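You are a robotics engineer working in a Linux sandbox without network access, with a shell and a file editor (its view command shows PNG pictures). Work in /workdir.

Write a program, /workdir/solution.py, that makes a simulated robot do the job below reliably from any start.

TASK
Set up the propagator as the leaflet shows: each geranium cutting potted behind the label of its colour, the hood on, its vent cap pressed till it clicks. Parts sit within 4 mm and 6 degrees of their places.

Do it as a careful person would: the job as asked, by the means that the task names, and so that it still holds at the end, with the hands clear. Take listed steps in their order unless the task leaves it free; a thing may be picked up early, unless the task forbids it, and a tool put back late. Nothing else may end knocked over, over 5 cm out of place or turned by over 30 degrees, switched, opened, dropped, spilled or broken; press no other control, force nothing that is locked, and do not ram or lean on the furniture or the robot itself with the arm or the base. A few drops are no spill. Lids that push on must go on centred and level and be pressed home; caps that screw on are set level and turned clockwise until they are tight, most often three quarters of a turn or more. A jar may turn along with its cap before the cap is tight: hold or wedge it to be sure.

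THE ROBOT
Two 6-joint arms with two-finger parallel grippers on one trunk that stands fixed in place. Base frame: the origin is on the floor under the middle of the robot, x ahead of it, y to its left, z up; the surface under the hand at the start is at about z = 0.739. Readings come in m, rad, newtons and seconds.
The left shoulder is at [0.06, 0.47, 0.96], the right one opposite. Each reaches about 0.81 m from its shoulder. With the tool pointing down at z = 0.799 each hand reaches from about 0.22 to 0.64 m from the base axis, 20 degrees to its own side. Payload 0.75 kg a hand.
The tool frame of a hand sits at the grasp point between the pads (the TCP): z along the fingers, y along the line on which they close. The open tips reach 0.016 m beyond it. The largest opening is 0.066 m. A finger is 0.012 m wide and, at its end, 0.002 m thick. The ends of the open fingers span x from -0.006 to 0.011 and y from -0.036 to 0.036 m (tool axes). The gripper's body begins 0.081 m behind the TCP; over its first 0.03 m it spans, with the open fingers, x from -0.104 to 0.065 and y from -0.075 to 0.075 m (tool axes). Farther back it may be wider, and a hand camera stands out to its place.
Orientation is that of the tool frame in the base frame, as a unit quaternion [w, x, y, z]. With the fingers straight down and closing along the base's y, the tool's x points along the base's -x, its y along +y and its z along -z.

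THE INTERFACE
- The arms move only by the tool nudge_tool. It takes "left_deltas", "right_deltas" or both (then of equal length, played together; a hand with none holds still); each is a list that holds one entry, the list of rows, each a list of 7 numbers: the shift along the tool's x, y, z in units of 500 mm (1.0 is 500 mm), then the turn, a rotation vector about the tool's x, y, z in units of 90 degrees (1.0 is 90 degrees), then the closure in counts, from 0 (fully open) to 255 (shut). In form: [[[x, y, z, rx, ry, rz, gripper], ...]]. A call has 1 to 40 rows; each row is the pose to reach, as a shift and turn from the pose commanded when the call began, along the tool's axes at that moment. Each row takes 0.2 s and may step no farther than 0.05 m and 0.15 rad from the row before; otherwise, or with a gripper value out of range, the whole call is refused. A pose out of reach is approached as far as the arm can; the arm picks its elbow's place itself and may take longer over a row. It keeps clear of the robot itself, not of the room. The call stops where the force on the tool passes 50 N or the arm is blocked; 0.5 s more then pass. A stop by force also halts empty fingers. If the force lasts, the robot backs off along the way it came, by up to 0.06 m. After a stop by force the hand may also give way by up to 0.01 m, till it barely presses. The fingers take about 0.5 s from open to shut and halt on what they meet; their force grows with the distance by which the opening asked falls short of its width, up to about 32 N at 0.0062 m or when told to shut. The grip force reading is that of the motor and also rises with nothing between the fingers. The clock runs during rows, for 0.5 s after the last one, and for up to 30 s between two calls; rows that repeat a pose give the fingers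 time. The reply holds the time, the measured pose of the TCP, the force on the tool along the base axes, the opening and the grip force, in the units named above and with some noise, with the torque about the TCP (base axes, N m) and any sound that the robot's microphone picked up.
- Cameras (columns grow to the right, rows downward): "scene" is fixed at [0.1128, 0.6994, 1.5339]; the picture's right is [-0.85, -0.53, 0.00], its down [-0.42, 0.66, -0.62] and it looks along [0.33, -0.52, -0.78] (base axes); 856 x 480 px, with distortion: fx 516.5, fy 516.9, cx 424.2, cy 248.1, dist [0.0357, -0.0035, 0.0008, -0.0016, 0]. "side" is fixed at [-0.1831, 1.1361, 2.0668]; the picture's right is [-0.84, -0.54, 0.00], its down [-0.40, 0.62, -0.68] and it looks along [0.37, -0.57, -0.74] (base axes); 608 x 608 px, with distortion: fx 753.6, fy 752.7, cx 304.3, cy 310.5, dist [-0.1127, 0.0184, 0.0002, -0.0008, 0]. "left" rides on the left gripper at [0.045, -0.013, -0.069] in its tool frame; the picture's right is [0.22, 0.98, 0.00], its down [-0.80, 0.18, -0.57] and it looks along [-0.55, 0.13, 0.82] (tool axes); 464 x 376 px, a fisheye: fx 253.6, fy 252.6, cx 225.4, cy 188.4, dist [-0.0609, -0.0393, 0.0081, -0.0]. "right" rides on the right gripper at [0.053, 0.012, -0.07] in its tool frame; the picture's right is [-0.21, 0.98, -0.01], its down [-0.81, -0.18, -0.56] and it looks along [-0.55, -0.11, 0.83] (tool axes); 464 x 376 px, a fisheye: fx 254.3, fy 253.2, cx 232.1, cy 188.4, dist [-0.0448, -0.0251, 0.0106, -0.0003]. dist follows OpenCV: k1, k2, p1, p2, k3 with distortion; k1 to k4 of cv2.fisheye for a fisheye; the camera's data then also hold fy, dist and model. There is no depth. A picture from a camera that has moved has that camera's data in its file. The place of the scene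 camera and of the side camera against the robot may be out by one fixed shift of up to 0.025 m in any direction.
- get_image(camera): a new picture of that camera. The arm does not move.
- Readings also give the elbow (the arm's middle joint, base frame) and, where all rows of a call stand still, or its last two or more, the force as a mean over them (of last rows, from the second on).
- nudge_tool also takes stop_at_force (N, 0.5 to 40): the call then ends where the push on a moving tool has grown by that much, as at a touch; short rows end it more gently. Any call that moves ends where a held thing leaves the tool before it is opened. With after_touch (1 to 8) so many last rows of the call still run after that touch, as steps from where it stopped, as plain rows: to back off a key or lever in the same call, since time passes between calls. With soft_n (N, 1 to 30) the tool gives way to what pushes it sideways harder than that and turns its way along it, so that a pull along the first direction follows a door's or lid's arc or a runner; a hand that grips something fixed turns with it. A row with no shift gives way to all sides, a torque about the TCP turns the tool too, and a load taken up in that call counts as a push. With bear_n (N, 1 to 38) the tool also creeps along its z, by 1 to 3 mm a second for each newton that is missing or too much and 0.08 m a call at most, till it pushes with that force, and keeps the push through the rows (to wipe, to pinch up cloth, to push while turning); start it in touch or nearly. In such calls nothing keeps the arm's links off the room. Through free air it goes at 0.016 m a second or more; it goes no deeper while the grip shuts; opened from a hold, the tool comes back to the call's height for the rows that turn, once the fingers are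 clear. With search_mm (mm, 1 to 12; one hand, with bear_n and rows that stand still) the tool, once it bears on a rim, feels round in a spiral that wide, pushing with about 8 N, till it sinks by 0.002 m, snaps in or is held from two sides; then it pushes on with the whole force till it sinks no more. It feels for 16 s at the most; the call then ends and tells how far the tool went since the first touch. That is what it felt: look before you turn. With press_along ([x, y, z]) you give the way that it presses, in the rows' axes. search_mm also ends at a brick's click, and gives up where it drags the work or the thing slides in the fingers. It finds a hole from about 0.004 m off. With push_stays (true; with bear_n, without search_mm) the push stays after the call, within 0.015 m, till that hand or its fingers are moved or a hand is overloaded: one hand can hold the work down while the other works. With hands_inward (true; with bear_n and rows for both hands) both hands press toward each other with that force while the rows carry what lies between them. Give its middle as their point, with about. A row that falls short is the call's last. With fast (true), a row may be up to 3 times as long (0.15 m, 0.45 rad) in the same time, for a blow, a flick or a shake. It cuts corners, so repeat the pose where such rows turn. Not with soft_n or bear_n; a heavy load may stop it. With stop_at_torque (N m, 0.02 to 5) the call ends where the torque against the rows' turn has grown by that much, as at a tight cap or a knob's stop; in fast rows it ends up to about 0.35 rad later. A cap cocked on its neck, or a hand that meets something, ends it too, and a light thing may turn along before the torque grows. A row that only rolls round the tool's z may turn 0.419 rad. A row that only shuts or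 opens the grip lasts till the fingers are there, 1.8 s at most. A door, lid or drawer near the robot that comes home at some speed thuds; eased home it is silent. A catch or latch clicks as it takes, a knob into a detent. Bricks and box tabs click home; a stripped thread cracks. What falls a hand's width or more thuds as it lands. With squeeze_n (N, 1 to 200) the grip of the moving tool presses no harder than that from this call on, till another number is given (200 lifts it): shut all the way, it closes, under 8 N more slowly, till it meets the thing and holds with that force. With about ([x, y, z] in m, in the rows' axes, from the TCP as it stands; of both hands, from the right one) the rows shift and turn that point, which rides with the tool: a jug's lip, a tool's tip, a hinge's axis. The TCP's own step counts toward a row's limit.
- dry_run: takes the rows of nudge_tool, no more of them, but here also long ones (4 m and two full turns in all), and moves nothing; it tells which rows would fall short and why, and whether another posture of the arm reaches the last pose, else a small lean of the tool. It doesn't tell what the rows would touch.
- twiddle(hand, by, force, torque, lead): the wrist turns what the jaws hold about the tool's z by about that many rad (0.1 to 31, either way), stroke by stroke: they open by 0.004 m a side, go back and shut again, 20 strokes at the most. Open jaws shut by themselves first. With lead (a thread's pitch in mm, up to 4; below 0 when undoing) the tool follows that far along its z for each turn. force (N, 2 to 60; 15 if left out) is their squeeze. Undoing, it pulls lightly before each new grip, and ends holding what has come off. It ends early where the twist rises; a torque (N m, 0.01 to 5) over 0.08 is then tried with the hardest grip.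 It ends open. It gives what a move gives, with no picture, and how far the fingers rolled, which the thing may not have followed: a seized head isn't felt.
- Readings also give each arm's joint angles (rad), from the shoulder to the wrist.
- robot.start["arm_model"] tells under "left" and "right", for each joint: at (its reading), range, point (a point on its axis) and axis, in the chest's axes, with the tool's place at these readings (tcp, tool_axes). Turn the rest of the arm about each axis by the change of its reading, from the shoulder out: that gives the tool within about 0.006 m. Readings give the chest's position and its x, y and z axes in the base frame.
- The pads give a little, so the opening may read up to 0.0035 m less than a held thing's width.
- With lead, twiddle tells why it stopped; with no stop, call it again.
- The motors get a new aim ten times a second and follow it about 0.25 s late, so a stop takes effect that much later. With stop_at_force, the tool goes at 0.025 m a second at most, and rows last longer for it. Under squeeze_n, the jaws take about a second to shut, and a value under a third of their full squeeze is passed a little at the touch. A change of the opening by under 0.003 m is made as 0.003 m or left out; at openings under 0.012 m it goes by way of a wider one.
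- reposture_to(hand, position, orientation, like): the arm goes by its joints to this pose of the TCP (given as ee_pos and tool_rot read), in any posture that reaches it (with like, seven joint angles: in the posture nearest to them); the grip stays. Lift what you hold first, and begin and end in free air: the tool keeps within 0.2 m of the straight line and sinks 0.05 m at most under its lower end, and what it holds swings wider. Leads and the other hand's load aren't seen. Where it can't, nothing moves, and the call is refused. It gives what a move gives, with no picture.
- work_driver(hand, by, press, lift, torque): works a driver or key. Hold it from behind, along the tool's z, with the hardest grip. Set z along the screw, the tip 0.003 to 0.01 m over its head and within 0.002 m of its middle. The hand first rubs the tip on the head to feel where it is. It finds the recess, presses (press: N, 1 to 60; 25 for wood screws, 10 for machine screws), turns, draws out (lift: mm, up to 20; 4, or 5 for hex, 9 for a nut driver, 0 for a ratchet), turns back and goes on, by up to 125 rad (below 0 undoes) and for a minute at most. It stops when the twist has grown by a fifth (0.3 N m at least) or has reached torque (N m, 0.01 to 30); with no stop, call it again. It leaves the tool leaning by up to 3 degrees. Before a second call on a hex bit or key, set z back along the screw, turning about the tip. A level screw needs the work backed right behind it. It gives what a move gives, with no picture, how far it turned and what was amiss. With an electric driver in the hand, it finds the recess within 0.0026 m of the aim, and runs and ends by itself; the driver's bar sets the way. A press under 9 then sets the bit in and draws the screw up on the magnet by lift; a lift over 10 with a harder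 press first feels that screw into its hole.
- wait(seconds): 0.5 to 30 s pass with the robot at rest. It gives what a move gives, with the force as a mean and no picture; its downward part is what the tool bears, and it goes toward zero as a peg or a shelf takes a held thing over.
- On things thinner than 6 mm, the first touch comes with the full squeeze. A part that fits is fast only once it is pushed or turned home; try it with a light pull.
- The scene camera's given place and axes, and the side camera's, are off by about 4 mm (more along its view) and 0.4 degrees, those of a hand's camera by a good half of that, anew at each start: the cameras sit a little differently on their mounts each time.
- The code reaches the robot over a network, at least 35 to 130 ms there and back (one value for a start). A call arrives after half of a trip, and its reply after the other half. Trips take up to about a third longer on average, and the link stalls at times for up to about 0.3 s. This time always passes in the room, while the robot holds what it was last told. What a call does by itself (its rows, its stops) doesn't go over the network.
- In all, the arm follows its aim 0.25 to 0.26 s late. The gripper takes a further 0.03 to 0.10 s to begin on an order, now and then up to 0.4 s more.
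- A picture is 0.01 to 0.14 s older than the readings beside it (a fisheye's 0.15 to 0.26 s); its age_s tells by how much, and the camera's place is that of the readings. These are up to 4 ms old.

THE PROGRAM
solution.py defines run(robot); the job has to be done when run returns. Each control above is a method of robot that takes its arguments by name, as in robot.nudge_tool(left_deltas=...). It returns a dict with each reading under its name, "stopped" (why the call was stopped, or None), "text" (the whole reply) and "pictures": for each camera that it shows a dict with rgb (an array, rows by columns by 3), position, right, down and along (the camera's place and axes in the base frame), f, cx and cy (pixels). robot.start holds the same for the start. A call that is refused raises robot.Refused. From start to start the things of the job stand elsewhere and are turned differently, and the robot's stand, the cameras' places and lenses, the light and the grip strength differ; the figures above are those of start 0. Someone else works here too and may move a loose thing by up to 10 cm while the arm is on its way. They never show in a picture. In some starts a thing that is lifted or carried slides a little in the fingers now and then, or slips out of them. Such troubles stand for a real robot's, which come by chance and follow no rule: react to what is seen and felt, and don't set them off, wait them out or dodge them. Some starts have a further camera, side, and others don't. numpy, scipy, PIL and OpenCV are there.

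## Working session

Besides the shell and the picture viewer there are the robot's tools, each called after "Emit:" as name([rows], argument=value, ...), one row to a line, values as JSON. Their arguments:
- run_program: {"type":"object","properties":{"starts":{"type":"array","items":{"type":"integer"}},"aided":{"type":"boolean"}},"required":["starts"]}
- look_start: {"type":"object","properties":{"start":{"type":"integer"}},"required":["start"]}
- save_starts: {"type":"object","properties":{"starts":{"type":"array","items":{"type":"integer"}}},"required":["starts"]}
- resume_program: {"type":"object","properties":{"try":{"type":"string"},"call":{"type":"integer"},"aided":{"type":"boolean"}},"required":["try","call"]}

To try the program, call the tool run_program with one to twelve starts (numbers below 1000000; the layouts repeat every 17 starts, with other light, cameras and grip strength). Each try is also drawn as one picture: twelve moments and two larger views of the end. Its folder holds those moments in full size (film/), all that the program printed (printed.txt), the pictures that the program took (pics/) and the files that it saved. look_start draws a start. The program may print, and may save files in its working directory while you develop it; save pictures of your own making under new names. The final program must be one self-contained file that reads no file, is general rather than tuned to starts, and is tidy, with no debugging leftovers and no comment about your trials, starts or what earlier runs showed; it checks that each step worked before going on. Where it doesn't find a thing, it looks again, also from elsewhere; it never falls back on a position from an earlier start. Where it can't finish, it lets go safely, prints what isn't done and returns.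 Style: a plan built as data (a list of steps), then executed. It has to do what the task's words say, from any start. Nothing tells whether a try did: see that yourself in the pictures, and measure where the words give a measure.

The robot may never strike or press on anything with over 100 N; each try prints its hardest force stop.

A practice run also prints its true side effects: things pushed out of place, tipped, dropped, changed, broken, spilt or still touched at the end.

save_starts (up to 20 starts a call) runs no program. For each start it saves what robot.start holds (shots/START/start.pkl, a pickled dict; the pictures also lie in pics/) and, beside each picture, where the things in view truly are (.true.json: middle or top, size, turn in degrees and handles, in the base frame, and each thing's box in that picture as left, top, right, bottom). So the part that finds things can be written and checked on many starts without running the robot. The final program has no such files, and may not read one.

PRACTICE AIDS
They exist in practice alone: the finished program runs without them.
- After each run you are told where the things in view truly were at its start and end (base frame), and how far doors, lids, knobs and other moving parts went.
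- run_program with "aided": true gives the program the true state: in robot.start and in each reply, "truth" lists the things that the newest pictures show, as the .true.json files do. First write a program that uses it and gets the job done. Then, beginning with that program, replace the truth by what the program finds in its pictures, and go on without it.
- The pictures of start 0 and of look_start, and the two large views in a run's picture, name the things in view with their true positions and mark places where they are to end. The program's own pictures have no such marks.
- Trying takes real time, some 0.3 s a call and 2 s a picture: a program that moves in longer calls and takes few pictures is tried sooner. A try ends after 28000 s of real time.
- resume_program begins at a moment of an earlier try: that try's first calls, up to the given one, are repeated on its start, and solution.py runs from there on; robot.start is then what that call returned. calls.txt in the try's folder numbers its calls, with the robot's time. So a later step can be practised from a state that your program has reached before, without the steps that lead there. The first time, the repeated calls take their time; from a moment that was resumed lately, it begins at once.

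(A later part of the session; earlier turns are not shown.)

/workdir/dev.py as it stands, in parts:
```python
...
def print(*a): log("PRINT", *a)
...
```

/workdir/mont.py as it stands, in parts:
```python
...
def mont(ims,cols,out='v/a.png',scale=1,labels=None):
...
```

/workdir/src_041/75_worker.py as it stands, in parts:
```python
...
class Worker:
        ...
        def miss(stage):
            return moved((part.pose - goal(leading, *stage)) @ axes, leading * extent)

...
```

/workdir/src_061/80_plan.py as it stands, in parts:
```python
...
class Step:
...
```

```bash
cd /workdir && cat src/65_lookout.py; cat dev.py ex8.py
```

```text
# ---------------------------------------------------------------- keeping track of the parts

AHEAD = np.array([0.5, 0.15, TABLE_HEIGHT])
# Where each hand's camera is aimed, from the base's middle (m), with the hand's swerve and pitch (degrees).
OUTLOOKS = {
    "right": [(-0.07, -0.1, 0, 0), (-0.13, -0.22, 0, 10), (-0.09, -0.22, 55, -10), (-0.02, -0.24, -55, 10),
              (0.08, -0.22, 0, 15)],
    "left": [(-0.07, 0.1, 0, 0), (0.12, 0, 0, 15), (0.05, 0.15, -55, 10), (-0.02, 0.2, 55, -10),
             (0.08, 0.3, 0, -10), (0.06, 0.28, -65, -15)],
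}
SEARCH_SPOTS = ((0, 0, 0), (-0.1, 0.12, 0), (0.05, -0.15, 0))  # from where a lost part was last known to be
SEARCH_ATTITUDES = ((-60, -5), (0, -20), (60, -5))


class Lookout:
    """Finds the parts, at first and whenever one is not where it was thought to be."""

    def __init__(self, world):
        self.world = world
        self.blank = world.belief.mean.copy(), world.belief.cov.copy()
        self.vouched = set()  # parts that were missed during this step, yet turned out not to have moved

    def fixed_pictures(self):
        for arm in self.world.arms.values():
            arm.park()
        return [self.world.picture(camera) for camera in sorted(self.world.fixed_cameras)]

    def picture_of(self, arm, point, swerve, pitch, distance=0.3):
        self.world.make_room(arm)
        arm.travel(arm.view(point, swerve * DEG, pitch * DEG, distance))
        return self.world.picture(arm.side)

    def first_survey(self):
        """Calibrate all cameras on the large parts, then find the rest in all pictures together."""
        world, base = self.world, self.world.parts["base"]
        pictures = [*map(world.picture, sorted(world.fixed_cameras)), *self.fixed_pictures()]
        self.calibrate(pictures)
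        for side, outlooks in OUTLOOKS.items():
            for x, y, swerve, pitch in outlooks:
                middle = base.middle if base.parent else AHEAD
                pictures.append(self.picture_of(world.arms[side], middle + [x, y, 0], swerve, pitch))
                self.register(pictures[-1])
        dice = np.random.default_rng(0)
        orders = [pictures, pictures[::-1], *(dice.permutation(pictures) for _ in range(3))]
        self.calibrate(max(orders, key=self.calibrate))
        for side, picture in {each.name: each for each in pictures if each.name in world.arms}.items():
            world.fit(picture, world.arms[side].fingers_in(picture))
        self.find(pictures, [part for part in world.parts.values() if not part.parent])
        feet = [moved(part.model, part.shape.corners)[:, :2] for part in world.known()]
        if feet:
            world.tabletop = ConvexHull(np.vstack(feet)).equations

    def calibrate(self, pictures):
        """Register pictures from scratch and tell how well they then agree. An early mismatch spoils the later fits."""
        world = self.world
        world.belief.mean, world.belief.cov = map(np.copy, self.blank)
        for part in world.parts.values():
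            part.parent = None
        for picture in pictures:
            self.register(picture)
        world.forget_jitter()
        fits = [Fit(world, picture, world.known()).refine((2,)) for picture in pictures]
        return sum((fit.support[part] - WELL_SEEN) * edges.share.sum()
                   for fit in fits for part, edges in fit.edges.items())

    def register(self, picture):
        """Fit a picture to the known parts, and take up further landmarks that it shows beyond doubt."""
        world = self.world
        known = world.known()
        world.forget_jitter()
        if known and (world.fit(picture, known, WELL_SEEN) or 0) < WELL_SEEN:
            return
        for part in world.parts.values():
            if part.kind in (BASE, GRID, POT) and not part.parent:
                survey = Survey(world, [picture], world.known())
                score, place = survey.search(part, [part.rest()], *self.whereabouts(part))[0]
                self.suppose(part, place)
                fit = Fit(world, picture, [part]).search()
                part.doubt(40, 15)
                if score > CONVINCING and fit.refine().support.get(part, 0) > max(0.65, part.kind.visibility):
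                    fit.accept()
                else:
                    part.parent = None

    def whereabouts(self, part):
        """A point and a radius within which a part is to be expected."""
        parts = self.world.parts
        if part.last_parent:
            return part.last_pose[:3, 3], 0.2
        if part.kind is LABEL and parts["rack"].parent:
            return parts["rack"].middle, 0.13
        return (parts["base"].middle, 0.42) if parts["base"].parent else (AHEAD, 0.5)

    def find(self, pictures, parts, fallen=False):
        """Take up those parts whose colours and edges agree with the pictures at some pose."""
        world, belief = self.world, self.world.belief
        survey = Survey(world, pictures, world.standing())
        for part in parts:
            levels = {RACK_PLATE * (part.kind is LABEL), *[0, 36] * fallen}
            candidates = []
            for tilt in (0, *part.kind.tumbles * fallen):
                candidates += survey.search(part, [part.rest(tilt, level) for level in levels], *self.whereabouts(part))
            if part.last_parent in world.known():
                self.suppose(part, part.last_pose)
                candidates.insert(0, (survey.score(part) + CONVINCING, part.last_pose))
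            twins = [other.middle for other in world.standing() if other.kind is part.kind and other is not part]
            before, best, to_beat = (belief.mean, belief.cov), None, CONVINCING + WELL_SEEN
            for score, place in candidates:
                if score > max(CONVINCING / 2, to_beat - 1):
                    belief.mean, belief.cov = map(np.copy, before)
                    support = self.adopt(pictures, part, place)
                    is_taken = any(np.linalg.norm(twin - part.middle) < 15 * MM for twin in twins)
                    is_seen = support > min(WELL_SEEN, part.kind.visibility) or place is part.last_pose
                    if score + support > to_beat and is_seen and not is_taken:
                        best, to_beat = place, score + support
            belief.mean, belief.cov = before
            part.parent = None
            if best is not None:
                self.adopt(pictures, part, best)
                if part.kind is LABEL and not is_upright(best) and survey.is_reversed(part):
                    other_end = pose(2 * part.middle - part.pose[:3, 3], part.pose[:3, :3])
                    self.adopt(pictures, part, other_end @ turn(X * math.pi))
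                if part.kind is HOOD and part.parent is world.table and survey.has_vent_at_other_end(part):
                    part.lay(world.table, part.pose @ turn(Z * math.pi))
                    part.doubt(3, 1)
                survey.allow_for([part])

    def suppose(self, part, place):
        world, rack = self.world, self.world.parts["rack"]
        is_on_rack = rack.parent and np.linalg.norm(place[:3, 3] - rack.middle) < 0.1
        if part.kind is LABEL and is_upright(place) and is_on_rack:
            place = pose(place[:3, 3], rack.pose[:3, :3])
        if part.kind in (BASE, HOOD) and place[:3, 0] @ (part.last_pose[:3, 0] if part.last_parent else -Y) < 0:
            place = place @ turn(Z * math.pi)
        part.lay(part.last_parent if place is part.last_pose else world.table, place)
        part.doubt(4, 300 / part.shape.radius)

    def adopt(self, pictures, part, place):
        """Take a part to be near a pose and fit it to the closest pictures. Gives the share of its edges found."""
        def coarseness(picture):
            return np.linalg.norm(picture.camera.pose[:3, 3] - part.middle) / picture.focal[0]

        self.suppose(part, place)
        supports = []
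        for picture in sorted(pictures, key=coarseness):
            self.world.forget_jitter()
            support = self.world.fit(picture, part.family(), part.kind.visibility) if len(supports) < 5 else None
            supports += [] if support is None else [support]
        return sum(supports) / max(2, len(supports))

    def colour_score(self, pictures, part):
        others = [other for other in self.world.known() if other is not part]
        return Survey(self.world, pictures, others).score(part)

    def check(self, picture, part, doubt):
        """Follow a part that may have moved by about so many mm, or give it up as lost."""
        part.doubt(doubt, doubt / (5 if part.kind is BASE else 2))
        tracked = self.world.track(picture, part)
        if not tracked and part not in self.vouched:
            needed = 0.1 if tracked is None else 0.4 if part.kind.visibility < WELL_SEEN else math.inf
            if self.colour_score([picture], part) < needed:
                part.lose()
                raise Trouble(f"the {part.name} is not where it was")

    def shows(self, picture, part):
        if part.kind is LABEL and abs(unit(part.middle - picture.camera.pose[:3, 3]) @ part.pose[:3, 1]) < 0.25:
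            return False  # seen edge on, it would look the same if it lay on its side
        support = Fit(self.world, picture, [part]).refine().support.get(part, 0)
        return support > part.kind.visibility + 0.1 or self.colour_score([picture], part) > 0.4

    def confirm(self, arm, parts):
        """See that parts are where they should be, from further sides if need be. Those that aren't are lost."""
        root = parts[0].root()
        try:
            for swerve in (None, -40, 40, 0):
                if swerve is None:
                    picture = self.world.picture(arm.side)
                else:
                    picture = self.picture_of(arm, parts[0].middle, swerve, 0, 0.22)
                self.check(picture, root, 2)
                parts = [part for part in parts if not self.shows(picture, part)]
                if not parts:
                    return
            raise Trouble(f"the {parts[0].name} is not seen in its place")
        finally:
            for part in parts[::-1]:
                part.lose()

    def find_again(self):
        """Look for the parts whose places aren't known, from more and more sides."""
        world = self.world
        pictures = self.fixed_pictures()
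        for part in world.parts.values():
            for offset in SEARCH_SPOTS:
                if part.parent or part.kind is RACK:
                    break
                point = self.whereabouts(part)[0] + offset
                point[2] = world.table.pose[2, 3] + 0.03
                free = [arm for arm in world.arms.values() if not arm.held]
                arm = min(free, key=lambda each: np.linalg.norm(each.shoulder[:3, 3] - point))
                pictures += [self.picture_of(arm, point, swerve, pitch) for swerve, pitch in SEARCH_ATTITUDES]
                self.find(pictures, [part], fallen=bool(part.kind.tumbles))
                self.vouched.discard(part)
                if part.parent and part.last_parent and gap_between(part.pose, part.last_pose)[0] < 5 * MM:
                    self.vouched.add(part)



# ================= development harness (not part of the final program)
import pickle, time, os, traceback
np.set_printoptions(precision=1, suppress=True, linewidth=220)
_LOG = open("log.txt", "w", buffering=1)
class Rec:
    def __init__(s, robot):
        s.r, s.start, s.Refused, s.n, s.pics, s.t, s.truth, s.calls = robot, robot.start, robot.Refused, 0, 0, 0.0, robot.start.get("truth"), []
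    def __getattr__(s, name):
        def call(**kw):
            s.n += 1
            r = getattr(s.r, name)(**kw)
            s.t = r.get("t", s.t)
            if name == "get_image": s.pics += 1; s.truth = (r.get("truth") or []) + [t for t in s.truth or [] if "clay" in t["name"] and not any(np.linalg.norm(np.subtract(u["centre"], t["centre"])) < .03 for u in r.get("truth") or []) or t["name"] not in [u["name"] for u in r.get("truth") or []]]
            else:
                x = [l for l in r.get("text", "").split("\n") if l and not l.startswith(("left_", "right_", "chest", "t:", "truth", "stops so far", "left joints", "right joints"))]
                if x: log("   TEXT", name, " | ".join(x)[:400])
            s.calls.append((name, kw, {k: v for k, v in r.items() if k != "pictures"}))
            return r
        return call
REC = None
_print = print
def log(*a): _print("%3d %5.1f" % (REC.n, REC.t), *a, file=_LOG)
def wrapped(angle, period=2 * math.pi): return (angle + period / 2) % period - period / 2
def six(T): return np.r_[T[:3, 3] / MM, rotation_vector(T) / DEG]
def wdiff(a, b): return np.r_[(a[:3, 3] - b[:3, 3]) / MM, rotation_vector(a[:3, :3] @ b[:3, :3].T) / DEG]
def true_of(part, m=None):
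    w = part.name.split()
    c = [t for t in REC.truth or [] if t["name"].endswith(w[-1]) and (len(w) == 1 or w[1] == "pot" or t["name"].startswith(w[0]))]
    return min(c, key=lambda t: np.linalg.norm(t["centre"] - (part.middle if m is None else m))) if c else None
def terr(part):
    t = true_of(part) if isinstance(part, Part) and part.parent else None
    if not t: return ""
    return "err%s yaw%.0f tilt %.0f/%s" % ((part.middle - t["centre"]) / MM, 0 if part.kind.turns == ROUND else wrapped(heading(part.pose) / DEG - t["yaw"], 180), lean(part.pose) / DEG, t.get("tilt"))
def snapshot(w):
    return dict(mean=w.belief.mean.copy(), cov=w.belief.cov.copy(),
                parts={k: (None if p.parent is None else "table" if p.parent is w.table else getattr(p.parent, "name", None) or [s for s, a in w.arms.items() if a.tool is p.parent][0], p.local.copy()) for k, p in w.parts.items()},
                arms={s: dict(held=a.held and a.held.name, **{k: np.copy(v) if isinstance(v, np.ndarray) else v for k, v in vars(a).items() if isinstance(v, (np.ndarray, float, int, bool))}) for s, a in w.arms.items()})
def restore(w, s):
    k = len(w.belief.mean) - len(s["mean"]); w.belief.mean, w.belief.cov = np.pad(s["mean"], (0, k)), np.pad(np.array(s["cov"], float), (0, k))
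    for k, (par, local) in s["parts"].items():
        w.parts[k].parent = None if par is None else w.table if par == "table" else w.arms[par].tool if par in w.arms else w.parts[par]; w.parts[k].local = local
    for side, d in s["arms"].items():
        vars(w.arms[side]).update(d); w.arms[side].held = d["held"] and w.parts[d["held"]]
SNAPS = {}
def wrap(cls, name):
    def deco(f):
        old = getattr(cls, name)
        setattr(cls, name, lambda self, *a, **k: f(old, self, *a, **k))
    return deco
@wrap(World, "picture")
def _(old, w, camera):
    p = old(w, camera); s = snapshot(w); s["cov"] = s["cov"].astype(np.float32); SNAPS[REC.pics] = [camera, s, None]; return p
@wrap(World, "fit")
def _(old, w, picture, things, *a):
    t = time.process_time(); LAST[:] = [None]; sup = old(w, picture, things, *a); s = snapshot(w); del s["cov"]
    if REC.pics in SNAPS: SNAPS[REC.pics][2] = s
    if not QUIET: log("look#%d" % REC.pics, picture.name[0], things[0].name if things else "", "n%d" % len(LAST[0] or ()), sup and "%.2f" % sup, *["%s:%.1f" % (t.name, v) for t, v in (LAST[0] or {}).items() if v < 0.5 and len(LAST[0]) > 1], terr(things[0]) if things else "")
    return sup
LAST = [None]
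@wrap(Fit, "refine")
def _(old, f, *a):
    old(f, *a)
    if LAST[0] is None: LAST[0] = dict(f.support)
    return f
@wrap(Arm, "_read")
def _(old, a, reply):
    a.force = np.array(reply[f"{a.side}_ft_force"]); return old(a, reply)
@wrap(Arm, "follow")
def _(old, a, path, *args, **k):
    try: return old(a, path, *args, **k)
    finally: log("  move", a.side[0], (moved(path[-1], FINGERTIP) - a.world.table.pose[:3, 3]) / MM, "miss", wdiff(a.tool.pose, path[-1]), "F", a.force)
@wrap(Arm, "shut")
def _(old, a, *args, **k):
    old(a, *args, **k); log("  shut gap %.1f" % (a.gap / MM))
@wrap(Survey, "search")
def _(old, s, part, rests, *a):
    found = old(s, part, rests, *a); SCORES.extend(found); return found
SCORES, QUIET = [], []
@wrap(Lookout, "adopt")
def _(old, k, pictures, part, place):
    QUIET.append(1); sup = old(k, pictures, part, place); QUIET.pop()
    ADOPT.setdefault(part.name, []).append("%.2f+%.2f" % (([sc for sc, T in SCORES if T is place] + [9])[0], sup)); return sup
ADOPT = {}
@wrap(Lookout, "calibrate")
def _(old, k, pictures):
    QUIET.append(1); x = old(k, pictures); QUIET.pop(); log("CALIB look#%d" % REC.pics, round(x), len(k.world.known())); return x
@wrap(Lookout, "find")
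def _(old, k, pictures, parts, *a, **kw):
    ADOPT.clear(); SCORES.clear(); old(k, pictures, parts, *a, **kw)
    for p in parts: x = ADOPT.get(p.name, [""]); log("FIND", p.name, x[-1] if p.parent else "NONE", terr(p), "of", *x[:-1 if p.parent else 9])
@wrap(Lookout, "colour_score")
def _(old, k, pictures, part):
    x = old(k, pictures, part); log("COLOUR", part.name, "%.2f" % x); return x
@wrap(Lookout, "shows")
def _(old, k, picture, part):
    LAST[:] = [None]; x = old(k, picture, part); log("SHOWS", part.name, x, "%.2f" % (LAST[0] or {}).get(part, -1)); return x
@wrap(World, "track_swivel")
def _(old, w, picture, p):
    a = p.local; old(w, picture, p); log("SWIVEL", p.name, round(rotation_vector(p.local @ inverse(a))[1] / DEG))
@wrap(Worker, "insert")
def _(old, k, *a):
    ok = old(k, *a); p = k.hold.arm.held; log("INSERT", p.name, ok, six(inverse(k.hold.seat.pose(k.world)) @ p.pose)[:3]); return ok
@wrap(Worker, "is_seated")
def _(old, k, p, seat):
    ok = old(k, p, seat)
    if p.parent is seat.parent and p.root().parent: log("SEAT", p.name, ok, six(inverse(seat.pose(k.world)) @ p.pose)[:3], "%.0f" % (lean(p.pose) / DEG), terr(p))
    return ok
@wrap(Arm, "press_down")
def _(old, a, f):
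    PRESS[:] = [a.tool.pose]; old(a, f); PRESS.clear()
PRESS, GRIPPED = [], {}
@wrap(Thing, "put")
def _(old, p, parent, *a):
    if isinstance(p, Part) and p.parent and any(parent is x.tool for x in p.world.arms.values()):
        t = true_of(p); GRIPPED[p.name] = (p.middle - t["centre"]) if t else 0
    old(p, parent, *a)
@wrap(Worker, "watch")
def _(old, k, *a):
    p = k.hold.arm.held; m = p.middle
    try: old(k, *a)
    finally:
        t = true_of(p, m)
        if t:
            d = (t["centre"] - m + GRIPPED.get(p.name, 0)) / MM
            if np.linalg.norm(d) > 3.5: log("SLIDE", p.name, d.round().astype(int), "tilt", t.get("tilt"), "left", p.parent and round(np.linalg.norm(t["centre"] - p.middle + GRIPPED.get(p.name, 0)) / MM))
@wrap(Arm, "send")
def _(old, a, *args, **k):
    x = old(a, *args, **k)
    if PRESS: log("BEAR", k.get("bear_n"), wdiff(a.tool.pose, PRESS[0])[:3], a.force)
    return x
_route, _carry, _run = choose_route, carry_out, run
def choose_route(w, p, *a):
    t = time.process_time(); h = _route(w, p, *a); log("ROUTE", p.name, "%.1f" % h.cost, h.arm and (h.arm.side, round(180 - lean(h.tool) / DEG), h.grip.drawback + round(lean(h.tipping) / DEG) / 10, h.seat.parent is w.table and h.seat.local[:3, 3] / MM), "%.0fs" % (time.process_time() - t)); return h
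def carry_out(k, step):
    
    if str(step) not in CHECKS: checkpoint(k.world, str(step))
    CHECKS["tabletop"] = k.world.tabletop; return _carry(k, step)
def print(*a): log("PRINT", *a)
def dev_run(robot, body):
    global REC
    REC = Rec(robot)
    try: body(REC)
    except Exception:
        log(traceback.format_exc()); _print(traceback.format_exc()[-200:])
    finally:
        pickle.dump(dict(start=START[0] if START else robot.start, snaps=SNAPS, calls=REC.calls, checks=CHECKS), open("dev.pkl", "wb"))
CHECKS, START = {}, []
def checkpoint(w, name):
    CHECKS[name] = snapshot(w); log("=== CHECKPOINT", name)
def resumed(run, name):
    d = pickle.load(open(f"/workdir/runs/{run}/dev.pkl", "rb")); REC.start = d["start"]; START.append(d["start"])
    w = World(REC); restore(w, d["checks"][name]); return w
XS = dict(zip(LEAFLET_ORDER, 68 * (np.arange(4) - 1.5)))
def run(robot): dev_run(robot, _run)
```

```bash
cd /workdir && cat > pn.sh <<'E'
#!/bin/bash
# pn.sh RUN c1 c2 : call -> picture number
awk -v a=$2 -v b=$3 '/get_image/{n++; if($1>=a&&$1<=b) printf "%s:%d ", $1, n}' /workdir/runs/$1/calls.txt; echo
E
chmod +x pn.sh; ./pn.sh 066_start270 290 444; ls runs/066_start270/pics | grep png | tail -8; cat mont.py; cat src/25_kit.py | sed -n 1,108p
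```

```text
292:79 293:80 296:81 298:82 300:83 302:84 305:85 307:86 314:87 315:88 318:89 320:90 322:91 324:92 327:93 329:94 336:95 337:96 340:97 342:98 344:99 346:100 349:101 351:102 358:103 359:104 362:105 364:106 366:107 368:108 371:109 373:110 380:111 381:112 384:113 386:114 388:115 390:116 393:117 395:118 402:119 403:120 406:121 408:122 410:123 412:124 415:125 417:126 424:127 425:128 428:129 430:130 432:131 434:132 437:133 439:134 
468_scene.png
469_side.png
472_right.png
474_right.png
476_right.png
478_right.png
481_right.png
483_right.png
import sys,cv2,numpy as np,glob,os
def mont(ims,cols,out='v/a.png',scale=1,labels=None):
    g=[]
    h=max(i.shape[0] for i in ims); w=max(i.shape[1] for i in ims)
    for k,im in enumerate(ims):
        c=np.zeros((h,w,3),np.uint8); c[:im.shape[0],:im.shape[1]]=im
        if scale!=1: c=cv2.resize(c,None,fx=scale,fy=scale,interpolation=cv2.INTER_CUBIC if scale>1 else cv2.INTER_AREA)
        if labels: cv2.putText(c,str(labels[k]),(4,18),0,0.6,(0,255,255),2)
        g.append(c)
    while len(g)%cols: g.append(np.zeros_like(g[0]))
    cv2.imwrite(out,np.vstack([np.hstack(g[k:k+cols]) for k in range(0,len(g),cols)]))
if __name__=='__main__':
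    run=glob.glob('runs/%03d_*'%int(sys.argv[1]))[0]; cols=int(sys.argv[2]); sc=float(sys.argv[3])
    fs=[glob.glob(f'{run}/pics/%03d_*.png'%int(a))[0] for a in sys.argv[4:]]
    mont([cv2.imread(f) for f in fs],cols,scale=sc,labels=[os.path.basename(f)[:-4] for f in fs])
# ---------------------------------------------------------------- the parts of the kit (lengths in mm)

COLOURS = {
    "table": (125, 130, 130), "grid": (138, 148, 150), "shade": (100, 105, 105), "slot": (55, 58, 58),
    "green": (25, 48, 32), "mat": (80, 78, 74), "clay": (140, 76, 56), "hollow": (80, 42, 30),
    "soil": (42, 36, 32), "leaf": (50, 90, 45), "red": (150, 30, 35), "white": (190, 190, 175),
    "pink": (190, 90, 140), "purple": (85, 45, 140), "yellow": (210, 175, 55), "wood": (100, 80, 58),
    "hand": (42, 45, 52), "band": (40, 48, 46), "clear": (140, 160, 168),
}
TINTS = {name: np.log(np.array(rgb) + 16.0) for name, rgb in COLOURS.items()}

PLACES = (-102, -34, 34, 102)  # along the grid, from left to right
POT_ROW, LABEL_ROW, VENT, RACK_PLATE = 12, -37, 90, 6


def frame_of(material, outer, inner, heights, spacing):
    """Four boxes round a rectangle."""
    boxes = []
    for side in (-1, 1):
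        boxes.append(box(material, (-outer[0], outer[0]), (side * inner[1], side * outer[1]), heights, spacing))
        boxes.append(box(material, (side * inner[0], side * outer[0]), (-outer[1], outer[1]), heights, spacing))
    return boxes


def base_shape():
    solids = [*frame_of("green", (151, 61), (148, 58), (37, 47), 9),
              *frame_of("green", (149, 59), (143, 53), (38, 39.5), math.inf),
              *frame_of("green", (145, 55), (142, 52), (9, 40), 9),
              *(box("green", (side * 136, side * 142), (-52, 52), (9, 28), 9) for side in (-1, 1)),
              box("green", (-145, 145), (-55, 55), (0, 8), 9), box("mat", (-144, 144), (-54, 54), (5, 9))]
    around = np.vstack([rectangle((110, 12), 30, (8, 0)), rectangle((185, 90), 30, (6, 3))])
    return Shape(0.45, solids, swatches=[("green", rectangle((145, 55), 30, (10, 5)), around)], faint=True)


def grid_shape():
    marks = [(rectangle((141, 51), 8, (30, 14)), "grid", "shade")]
    plate, around = [rectangle((134, 44), 8, (10, 4))], [rectangle((152, 62), 8, (6, 4))]
    for x in PLACES:
        marks.append((circle(24.1, 8, 20, (x, POT_ROW), -1), "grid", "shade"))
        marks.append((rectangle((9.5, 2), 8, (5, 1), (x, LABEL_ROW), -1), "grid", "slot"))
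        plate.append(circle(3, 8, 2, (x, -22)))
        around.append(circle(15, 8, 6, (x, POT_ROW)))
    swatch = "pale", np.vstack(plate), np.vstack(around)
    return Shape(0.08, [box("grid", (-141, 141), (-51, 51), (0, 8))], marks, [swatch])


def pot_shape():
    solids = [Cone("clay", (18.7, 27.8), (0, 47.5), (20, 5)), Cone("clay", (28.5, 28.5), (47.5, 52), (32, 1))]
    wall = np.vstack([circle(22, 48, 10), circle(13, 8, 5)])
    around = np.vstack([circle(40, 48, 10), circle(34, 8, 6)])
    return Shape(0.3, solids, [(circle(23.5, 52, 24, outward=-1), "clay", "hollow")], [("clay", wall, around)])


def cutting_shape(colour):
    solids = [Cone("soil", (14.4, 19.8), (0, 40.6), (24, 6)), Cone("leaf", (4, 4), (40.6, 92)),
              Cone("leaf", (21, 24), (57, 79)), Cone(colour, (11, 9), (92, 101))]
    return Shape(0.4, solids, swatches=[(colour, circle(3, 96, 4), circle(20, 96, 8)),
                                        ("dark", np.vstack([circle(9, 8, 5), circle(12, 30, 5)]), circle(36, 18, 10))])


def label_shape(colour):
    """A white label's face may be as grey as the table: it is known by its bright top."""
    def lines(ys, zs):
        return np.vstack([stroke((-8, y, z), (8, y, z), Z, 3) for y in ys for z in zs])

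    solids = [box(colour, (-8.9, 8.9), (-1.45, 1.45), (0, 62), 4.2)]
    sides = [np.vstack([stroke((x, y, 30), (x, y, 85), Z, 3) for y in (-10, 10)]) for x in (-18, 18)]
    if colour != "white":
        return Shape(0.12, solids, swatches=[(colour, lines([0], (36, 50, 58, 62)), side) for side in sides])
    return Shape(0.12, solids, [(rectangle((8.9, 1.45), 62, (5, 1)), colour, "table")],
                 [("glint", lines([0], (60, 63)), side) for side in sides])


def hood_shape():
    solids = [*frame_of("band", (146.3, 56.3), (145.6, 55.6), (0, 7.8), 11),
              box("clear", (-146, 146), (-56, 56), (7.8, 96), 13),
              box("green", (-24, 24), (-6.8, 6.8), (96.6, 114.7), 4)]
    vent = [(circle(12, 98, 24, (VENT, 0), -1), "clear", "shade"), (circle(16, 98, 24, (VENT, 0)), "clear", "table")]
    return Shape(0.5, solids, vent,
                 [("green", stroke((-22, 0, 108), (22, 0, 108), Z, 5), rectangle((40, 24), 108, (4, 2))),
                  ("clear", rectangle((134, 46), 96, (10, 4)), rectangle((165, 75), 96, (10, 4)))])


def cap_shape():
    solids = [Cone("yellow", (8.4, 8.4), (0, 7.3), (16, 1)), Cone("yellow", (15.5, 15.5), (7.3, 17.4), (28, 2))]
    return Shape(0.35, solids, swatches=[("yellow", circle(10, 13, 8), circle(25, 13, 10))])


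def rack_shape():
    rails = [box("wood", (-100, 100), (side * 2, side * 8), (RACK_PLATE, 26)) for side in (-1, 1)]
    around = [rectangle((100, 36), 6, (8, 0)), *(stroke((x, -18, 6), (x, 18, 6), Z, 5) for x in (-116, 116))]
    return Shape(0.4, [box("wood", (-100, 100), (-20, 20), (0, RACK_PLATE), 9), *rails],
                 [(rectangle((100, 2), 26, (14, 0), outward=-1), "wood", "soil")],
                 [("wood", rectangle((94, 14), 6, (12, 2)), side) for side in around])


def finger_shape(side):
    """One finger in the tool's axes, its pad at y = 0."""
    def section(xs, ys, z):
        return corners_of(xs, side * np.array(ys), (z,))

    tip, waist = section((-0.85, 9.1), (0, 1.68), 15.85), section((-16.47, 17.72), (4.29, 20.87), -28)
    root = [(x, side * y, z) for y in (5.8, 21.5)
            for x, z in ((-22, -44), (19, -41), (30, -50), (33, -57), (31, -64), (31, -81), (-19, -81), (-25, -57))]
    hip = section((-22.5, 21), (5.9, 21.5), -45)
    return Shape(0.1, [Hull("hand", tip + waist, 3), Hull("hand", waist + hip), Hull("hand", root)])
```

```bash
cd /workdir && cat > m3.py <<'E'
# m3.py RUN cols scale call call ... : montage by CALL number (nearest get_image at or after)
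import sys,glob,os,cv2
from mont import mont
run='runs/'+sys.argv[1]; cols=int(sys.argv[2]); sc=float(sys.argv[3])
calls=[int(l.split()[0]) for l in open(run+'/calls.txt') if 'get_image' in l]
fs=sorted((f for f in glob.glob(run+'/pics/*.png') if not os.path.basename(f).startswith('000')),key=lambda f:int(os.path.basename(f).split('_')[0]))
assert len(fs)==len(calls),(len(fs),len(calls))
sel=[]
for a in sys.argv[4:]:
    lo,hi=(map(int,a.split('-')) if '-' in a else (int(a),int(a)))
    sel+=[k for k,c in enumerate(calls) if lo<=c<=hi and ('-' not in a or 'left' in fs[k] or 'right' in fs[k])]
mont([cv2.imread(fs[k]) for k in sel],cols,scale=sc,labels=[calls[k] for k in sel])
print(len(sel))
E
python m3.py 066_start270 4 0.8 324-335 340-352
```

```text
9
```

View /workdir/v/a.png

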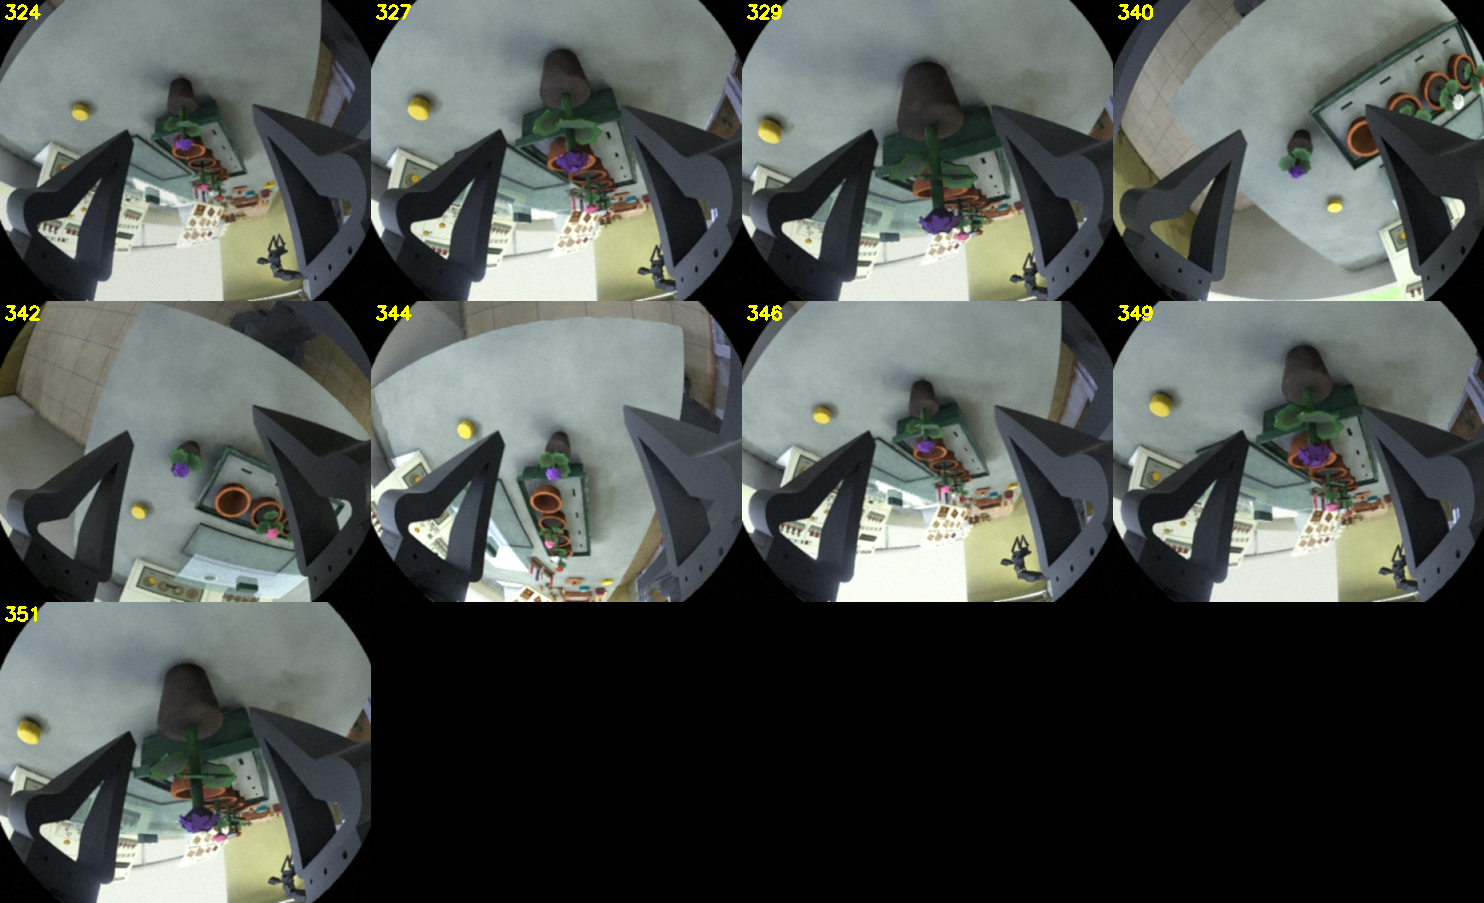

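```bash
cd /workdir && cat > ex16.py <<'E'
def run(robot):
    s = robot.start
    print("gap", s["right_finger_gap"], s["right_finger_force"], s["left_finger_gap"], s["left_finger_force"])
    robot.get_image(camera="right")
    for _ in range(3):
        s = robot.nudge_tool(right_deltas=[[[0, 0, 0, 0, 0, 0, 255]] * 4])
        print("gap", s["right_finger_gap"], s["right_finger_force"])
    robot.get_image(camera="right")
    s = robot.nudge_tool(right_deltas=[[[0, 0, -0.01 * k, 0, 0, 0, 255] for k in range(1, 9)]])
    print("gap", s["right_finger_gap"], s["right_finger_force"])
    robot.get_image(camera="right")
    raise SystemExit
E
cp ex16.py solution.py; grep -h -B8 "shut gap" runs/06[045]*/log.txt | grep -E "shut gap|look#" | awk '/look#/{n=$6} /shut/{print n, $NF}' | grep cutting | awk '{print $2}' | sort -n | tr '\n' ' '
```

```text
36.0 36.3 36.3 36.6 36.6 36.9 37.0 37.0 37.0 37.1 37.1 37.1 37.1 37.2 37.2 37.2 37.4 37.4 37.5 37.6 37.6 37.6 37.6 37.6 37.8 37.8 37.8 37.8 37.9 38.0 38.0 38.0 38.0 38.0 38.0 38.0 38.0 38.1 38.1 38.2 38.2 38.2 38.2 38.2 38.2 38.2 38.2 38.2 38.2 38.2 38.2 38.2 38.2 38.2 38.2 38.3 38.3 38.3 38.4 38.4 38.4 38.4 38.4 38.4 38.4 38.4 38.4 38.4 38.5 38.5 38.5 38.5 38.5 38.5 38.6 38.6 38.6 38.9 38.9 38.9 38.9 38.9 39.0 39.0 39.0 39.1 39.1 39.1 39.1 39.1 39.1 39.1 39.1 39.3 39.3 39.6 40.7 
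```

Emit:
resume_program(try="066_start270", call=332, aided=true)

```text
start 270: the program ran to its end; ended at 605 s after 7 calls; force stops 0; side effects: cut plant3 is still touched; picture: runs/067_start270/film.png
truly, at the start (base frame, m): propagator base middle [0.488, 0.087, 0.768], turned 95.0 degrees; pot grid middle [0.334, 0.103, 0.749], turned -89.0 degrees; clay pot middle [0.316, 0.305, 0.771], turned -75.0 degrees; red geranium cutting middle [0.384, -0.209, 0.794], turned -177.0 degrees; red plant label middle [0.549, 0.495, 0.781], turned -72.0 degrees; clay pot middle [0.354, 0.438, 0.771], turned -89.0 degrees; white geranium cutting middle [0.543, -0.199, 0.794], turned -89.0 degrees; white plant label middle [0.576, 0.412, 0.781], turned 106.0 degrees; clay pot middle [0.443, 0.357, 0.771], turned -86.0 degrees; pink geranium cutting middle [0.372, -0.084, 0.794], turned 138.0 degrees; pink plant label middle [0.604, 0.363, 0.781], turned -73.0 degrees; clay pot middle [0.483, 0.458, 0.771], turned -89.0 degrees; purple geranium cutting middle [0.485, -0.109, 0.794], turned -101.0 degrees; purple plant label middle [0.596, 0.437, 0.781], turned 112.0 degrees; clear hood middle [0.652, 0.129, 0.801], turned -85.0 degrees; vent cap middle [0.651, -0.135, 0.754], turned -95.0 degrees
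truly, at the end (base frame, m): propagator base middle [0.487, 0.087, 0.768], turned 95.0 degrees; pot grid middle [0.488, 0.086, 0.776], turned -85.0 degrees; clay pot middle [0.498, 0.118, 0.778], turned -40.0 degrees; red geranium cutting middle [0.492, 0.186, 0.806], turned -162.0 degrees; red plant label middle [0.549, 0.495, 0.781], turned -72.0 degrees; clay pot middle [0.503, 0.053, 0.778], turned -174.0 degrees; white geranium cutting middle [0.495, 0.119, 0.806], turned -43.0 degrees; white plant label middle [0.576, 0.412, 0.781], turned 106.0 degrees; clay pot middle [0.508, -0.012, 0.778], turned -155.0 degrees; pink geranium cutting middle [0.502, 0.051, 0.806], turned 135.0 degrees; pink plant label middle [0.604, 0.363, 0.781], turned -73.0 degrees; clay pot middle [0.492, 0.184, 0.778], turned -128.0 degrees; purple geranium cutting middle [0.481, -0.126, 0.81], turned -101.0 degrees; purple plant label middle [0.596, 0.437, 0.781], turned 112.0 degrees; clear hood middle [0.652, 0.129, 0.801], turned -85.0 degrees; vent cap middle [0.651, -0.135, 0.754], turned -95.0 degrees
gap 0.0403 6.7 0.0657 0.1
gap 0.0403 7.3
gap 0.0403 6.8
gap 0.0403 6.5
gap 0.0397 4.8
```

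```bash
cd /workdir && cp solution_061.py solution.py; ls runs/067_start270/pics; python - <<'E'
import glob,cv2
from mont import mont
fs=sorted(f for f in glob.glob('runs/067_start270/pics/*right.png') if '000_' not in f)
mont([cv2.imread(f)[40:,90:380] for f in fs],3,scale=1.5)
E
cat runs/067_start270/pics/*right.true.json 2>/dev/null | head -c 600
```

```text
376_right.json
376_right.png
380_right.json
380_right.png
382_right.json
382_right.png
```

View /workdir/v/a.png

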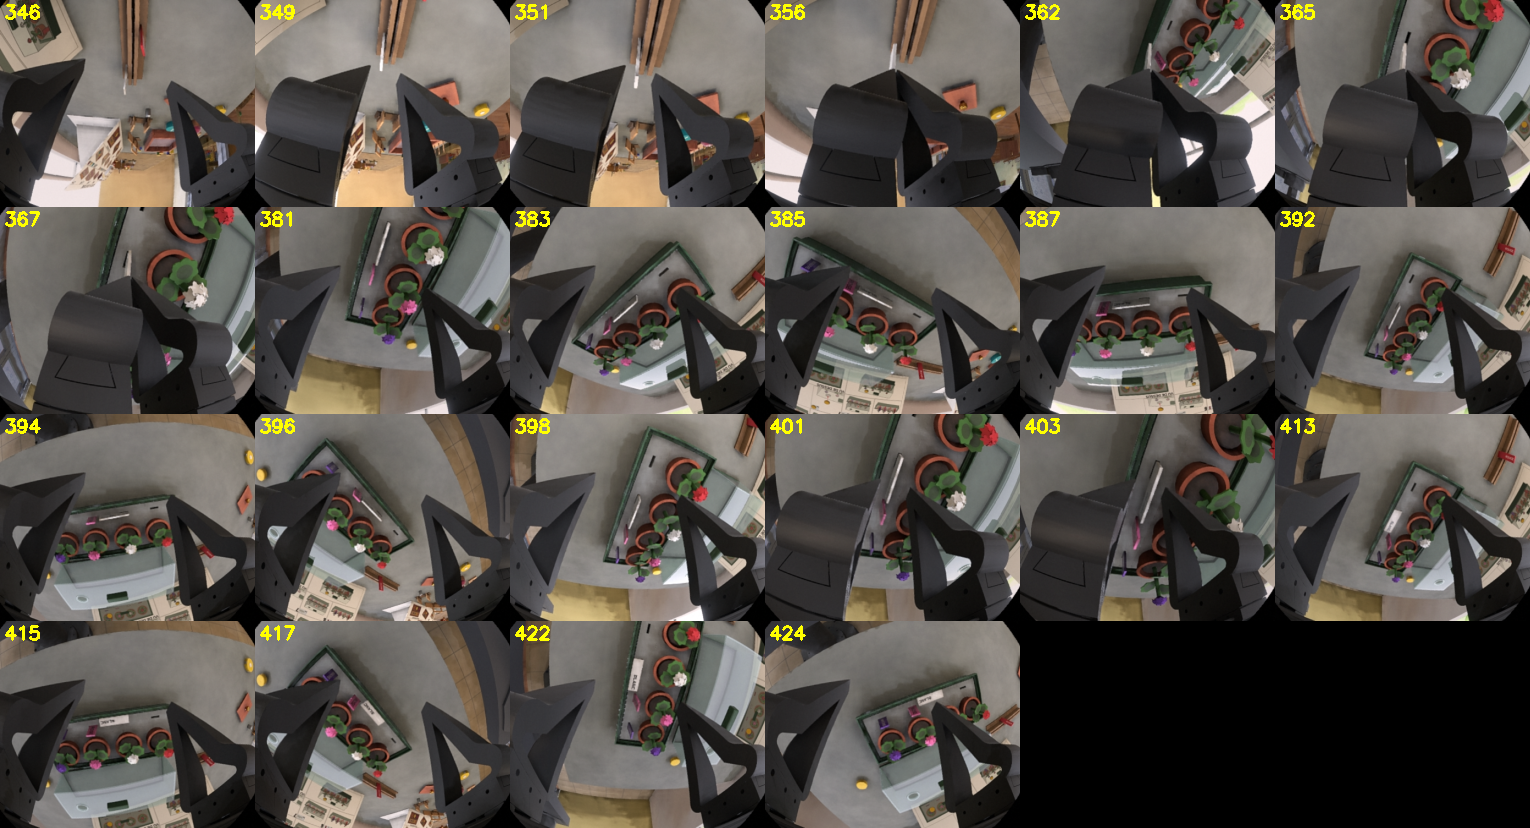

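```bash
cd /workdir
awk '{printf "%s%s ", $1, ($4=="get_image"?"P":"")}' runs/066_start271/calls.txt | cut -c1150-; python m3.py 066_start271 6 0.55 345-425
```

```text
94 295 296 297 298 299 300P 301 302P 303 304 305P 306 307 308P 309 310P 311 312 313 314 315P 316 317 318 319 320 321P 322 323 324P 325 326P 327 328 329 330 331 332 333 334 335 336 337 338 339 340P 341 342P 343 344P 345 346P 347 348 349P 350 351P 352 353 354 355 356P 357 358 359 360 361 362P 363 364 365P 366 367P 368 369 370 371 372 373 374 375 376 377 378 379 380 381P 382 383P 384 385P 386 387P 388 389P 390P 391 392P 393 394P 395 396P 397 398P 399 400 401P 402 403P 404 405 406 407 408 409 410P 411P 412 413P 414 415P 416 417P 418 419P 420P 421 422P 423 424P 425 426P 427 428P 429 430 431P 432 433P 434 435 436P 437P 438 439P 440 441P 442 443P 444 445P 446 447P 448P 449 450P 451 452P 453 454P 455 456P 457 458 459P 460 461P 462 463 464 465 466 467P 468P 469 470P 471 472P 473 474P 475 476P 477 478P 479P 480 481P 482 483P 484 485P 486 
22
```

View /workdir/v/a.png

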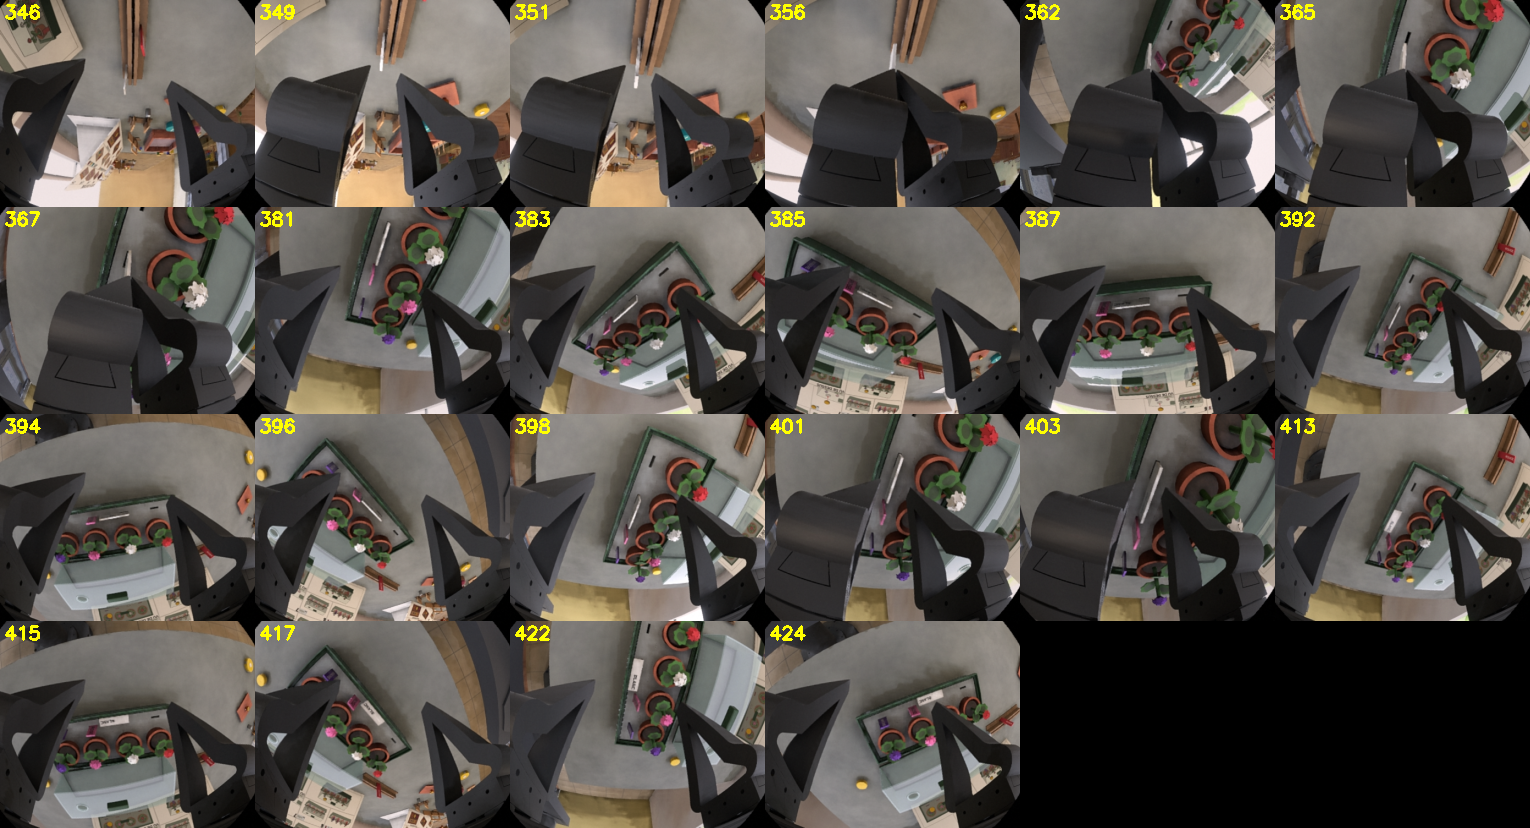

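```bash
cd /workdir && cat > ex17.py <<'E'
def run(robot):
    s = robot.get_image(camera="left")
    print(s["left_ee_pos"], s["left_tool_rot"], s["left_finger_gap"], s["left_finger_force"], s["left_ft_force"])
    for t in s["truth"]:
        if t["name"] in ("white plant label", "pot grid"): print({k: v for k, v in t.items() if k not in ("box", "handles")})
    raise SystemExit
E
cp ex17.py solution.py
```

```text
(no output)
```

Emit:
resume_program(try="066_start271", call=367, aided=true)

```text
start 271: the program crashed; ended at 651 s after 1 calls; force stops 0; side effects: cut label1 is still touched; picture: runs/068_start271/film.png
truly, at the start (base frame, m): propagator base middle [0.465, 0.279, 0.758], turned -87.0 degrees; pot grid middle [0.329, 0.276, 0.739], turned -91.0 degrees; clay pot middle [0.259, 0.513, 0.761], turned -116.0 degrees; red geranium cutting middle [0.447, 0.05, 0.785], turned -64.0 degrees; red plant label middle [0.587, 0.574, 0.771], turned -73.0 degrees; clay pot middle [0.306, 0.613, 0.761], turned -84.0 degrees; white geranium cutting middle [0.492, -0.059, 0.785], turned 46.0 degrees; white plant label middle [0.607, 0.665, 0.771], turned 96.0 degrees; clay pot middle [0.425, 0.513, 0.761], turned -88.0 degrees; pink geranium cutting middle [0.367, 0.084, 0.785], turned -124.0 degrees; pink plant label middle [0.58, 0.627, 0.771], turned -84.0 degrees; clay pot middle [0.451, 0.592, 0.761], turned -101.0 degrees; purple geranium cutting middle [0.332, -0.05, 0.785], turned -113.0 degrees; purple plant label middle [0.588, 0.525, 0.771], turned -99.0 degrees; clear hood middle [0.606, 0.293, 0.792], turned -86.0 degrees; vent cap middle [0.597, 0.077, 0.744], turned -53.0 degrees
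truly, at the end (base frame, m): propagator base middle [0.463, 0.278, 0.758], turned -88.0 degrees; pot grid middle [0.464, 0.278, 0.767], turned -88.0 degrees; clay pot middle [0.472, 0.379, 0.769], turned -81.0 degrees; red geranium cutting middle [0.468, 0.377, 0.797], turned -53.0 degrees; red plant label middle [0.587, 0.574, 0.771], turned -73.0 degrees; clay pot middle [0.479, 0.178, 0.769], turned -156.0 degrees; white geranium cutting middle [0.474, 0.313, 0.797], turned -169.0 degrees; white plant label middle [0.428, 0.299, 0.805], turned -82.0 degrees; clay pot middle [0.474, 0.312, 0.769], turned -160.0 degrees; pink geranium cutting middle [0.478, 0.246, 0.797], turned -92.0 degrees; pink plant label middle [0.429, 0.243, 0.774], turned 92.0 degrees; clay pot middle [0.477, 0.245, 0.769], turned -99.0 degrees; purple geranium cutting middle [0.479, 0.181, 0.797], turned 0.0 degrees; purple plant label middle [0.433, 0.176, 0.774], turned 92.0 degrees; clear hood middle [0.606, 0.293, 0.792], turned -86.0 degrees; vent cap middle [0.597, 0.077, 0.744], turned -53.0 degrees
Traceback (most recent call last):
  File "solution.py", line 3, in run
    print(s["left_ee_pos"], s["left_tool_rot"], s["left_finger_gap"], s["left_finger_force"], s["left_ft_force"])
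          ~^^^^^^^^^^^^^^^
KeyError: 'left_ee_pos'
```

Emit:
resume_program(try="066_start271", call=371, aided=true)

```text
start 271: the program crashed; ended at 661 s after 1 calls; force stops 0; side effects: cut label1 is still touched; picture: runs/069_start271/film.png
truly, at the start (base frame, m): propagator base middle [0.465, 0.279, 0.758], turned -87.0 degrees; pot grid middle [0.329, 0.276, 0.739], turned -91.0 degrees; clay pot middle [0.259, 0.513, 0.761], turned -116.0 degrees; red geranium cutting middle [0.447, 0.05, 0.785], turned -64.0 degrees; red plant label middle [0.587, 0.574, 0.771], turned -73.0 degrees; clay pot middle [0.306, 0.613, 0.761], turned -84.0 degrees; white geranium cutting middle [0.492, -0.059, 0.785], turned 46.0 degrees; white plant label middle [0.607, 0.665, 0.771], turned 96.0 degrees; clay pot middle [0.425, 0.513, 0.761], turned -88.0 degrees; pink geranium cutting middle [0.367, 0.084, 0.785], turned -124.0 degrees; pink plant label middle [0.58, 0.627, 0.771], turned -84.0 degrees; clay pot middle [0.451, 0.592, 0.761], turned -101.0 degrees; purple geranium cutting middle [0.332, -0.05, 0.785], turned -113.0 degrees; purple plant label middle [0.588, 0.525, 0.771], turned -99.0 degrees; clear hood middle [0.606, 0.293, 0.792], turned -86.0 degrees; vent cap middle [0.597, 0.077, 0.744], turned -53.0 degrees
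truly, at the end (base frame, m): propagator base middle [0.463, 0.278, 0.758], turned -88.0 degrees; pot grid middle [0.463, 0.278, 0.767], turned -88.0 degrees; clay pot middle [0.471, 0.379, 0.769], turned -80.0 degrees; red geranium cutting middle [0.467, 0.377, 0.797], turned -53.0 degrees; red plant label middle [0.587, 0.574, 0.771], turned -73.0 degrees; clay pot middle [0.479, 0.178, 0.769], turned -156.0 degrees; white geranium cutting middle [0.474, 0.313, 0.797], turned -169.0 degrees; white plant label middle [0.426, 0.298, 0.793], turned -84.0 degrees; clay pot middle [0.474, 0.312, 0.769], turned -160.0 degrees; pink geranium cutting middle [0.478, 0.246, 0.797], turned -92.0 degrees; pink plant label middle [0.428, 0.243, 0.774], turned 92.0 degrees; clay pot middle [0.477, 0.245, 0.769], turned -99.0 degrees; purple geranium cutting middle [0.479, 0.181, 0.797], turned 0.0 degrees; purple plant label middle [0.43, 0.176, 0.774], turned 92.0 degrees; clear hood middle [0.606, 0.293, 0.792], turned -86.0 degrees; vent cap middle [0.597, 0.077, 0.744], turned -53.0 degrees
Traceback (most recent call last):
  File "solution.py", line 3, in run
    print(s["left_ee_pos"], s["left_tool_rot"], s["left_finger_gap"], s["left_finger_force"], s["left_ft_force"])
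          ~^^^^^^^^^^^^^^^
KeyError: 'left_ee_pos'
```

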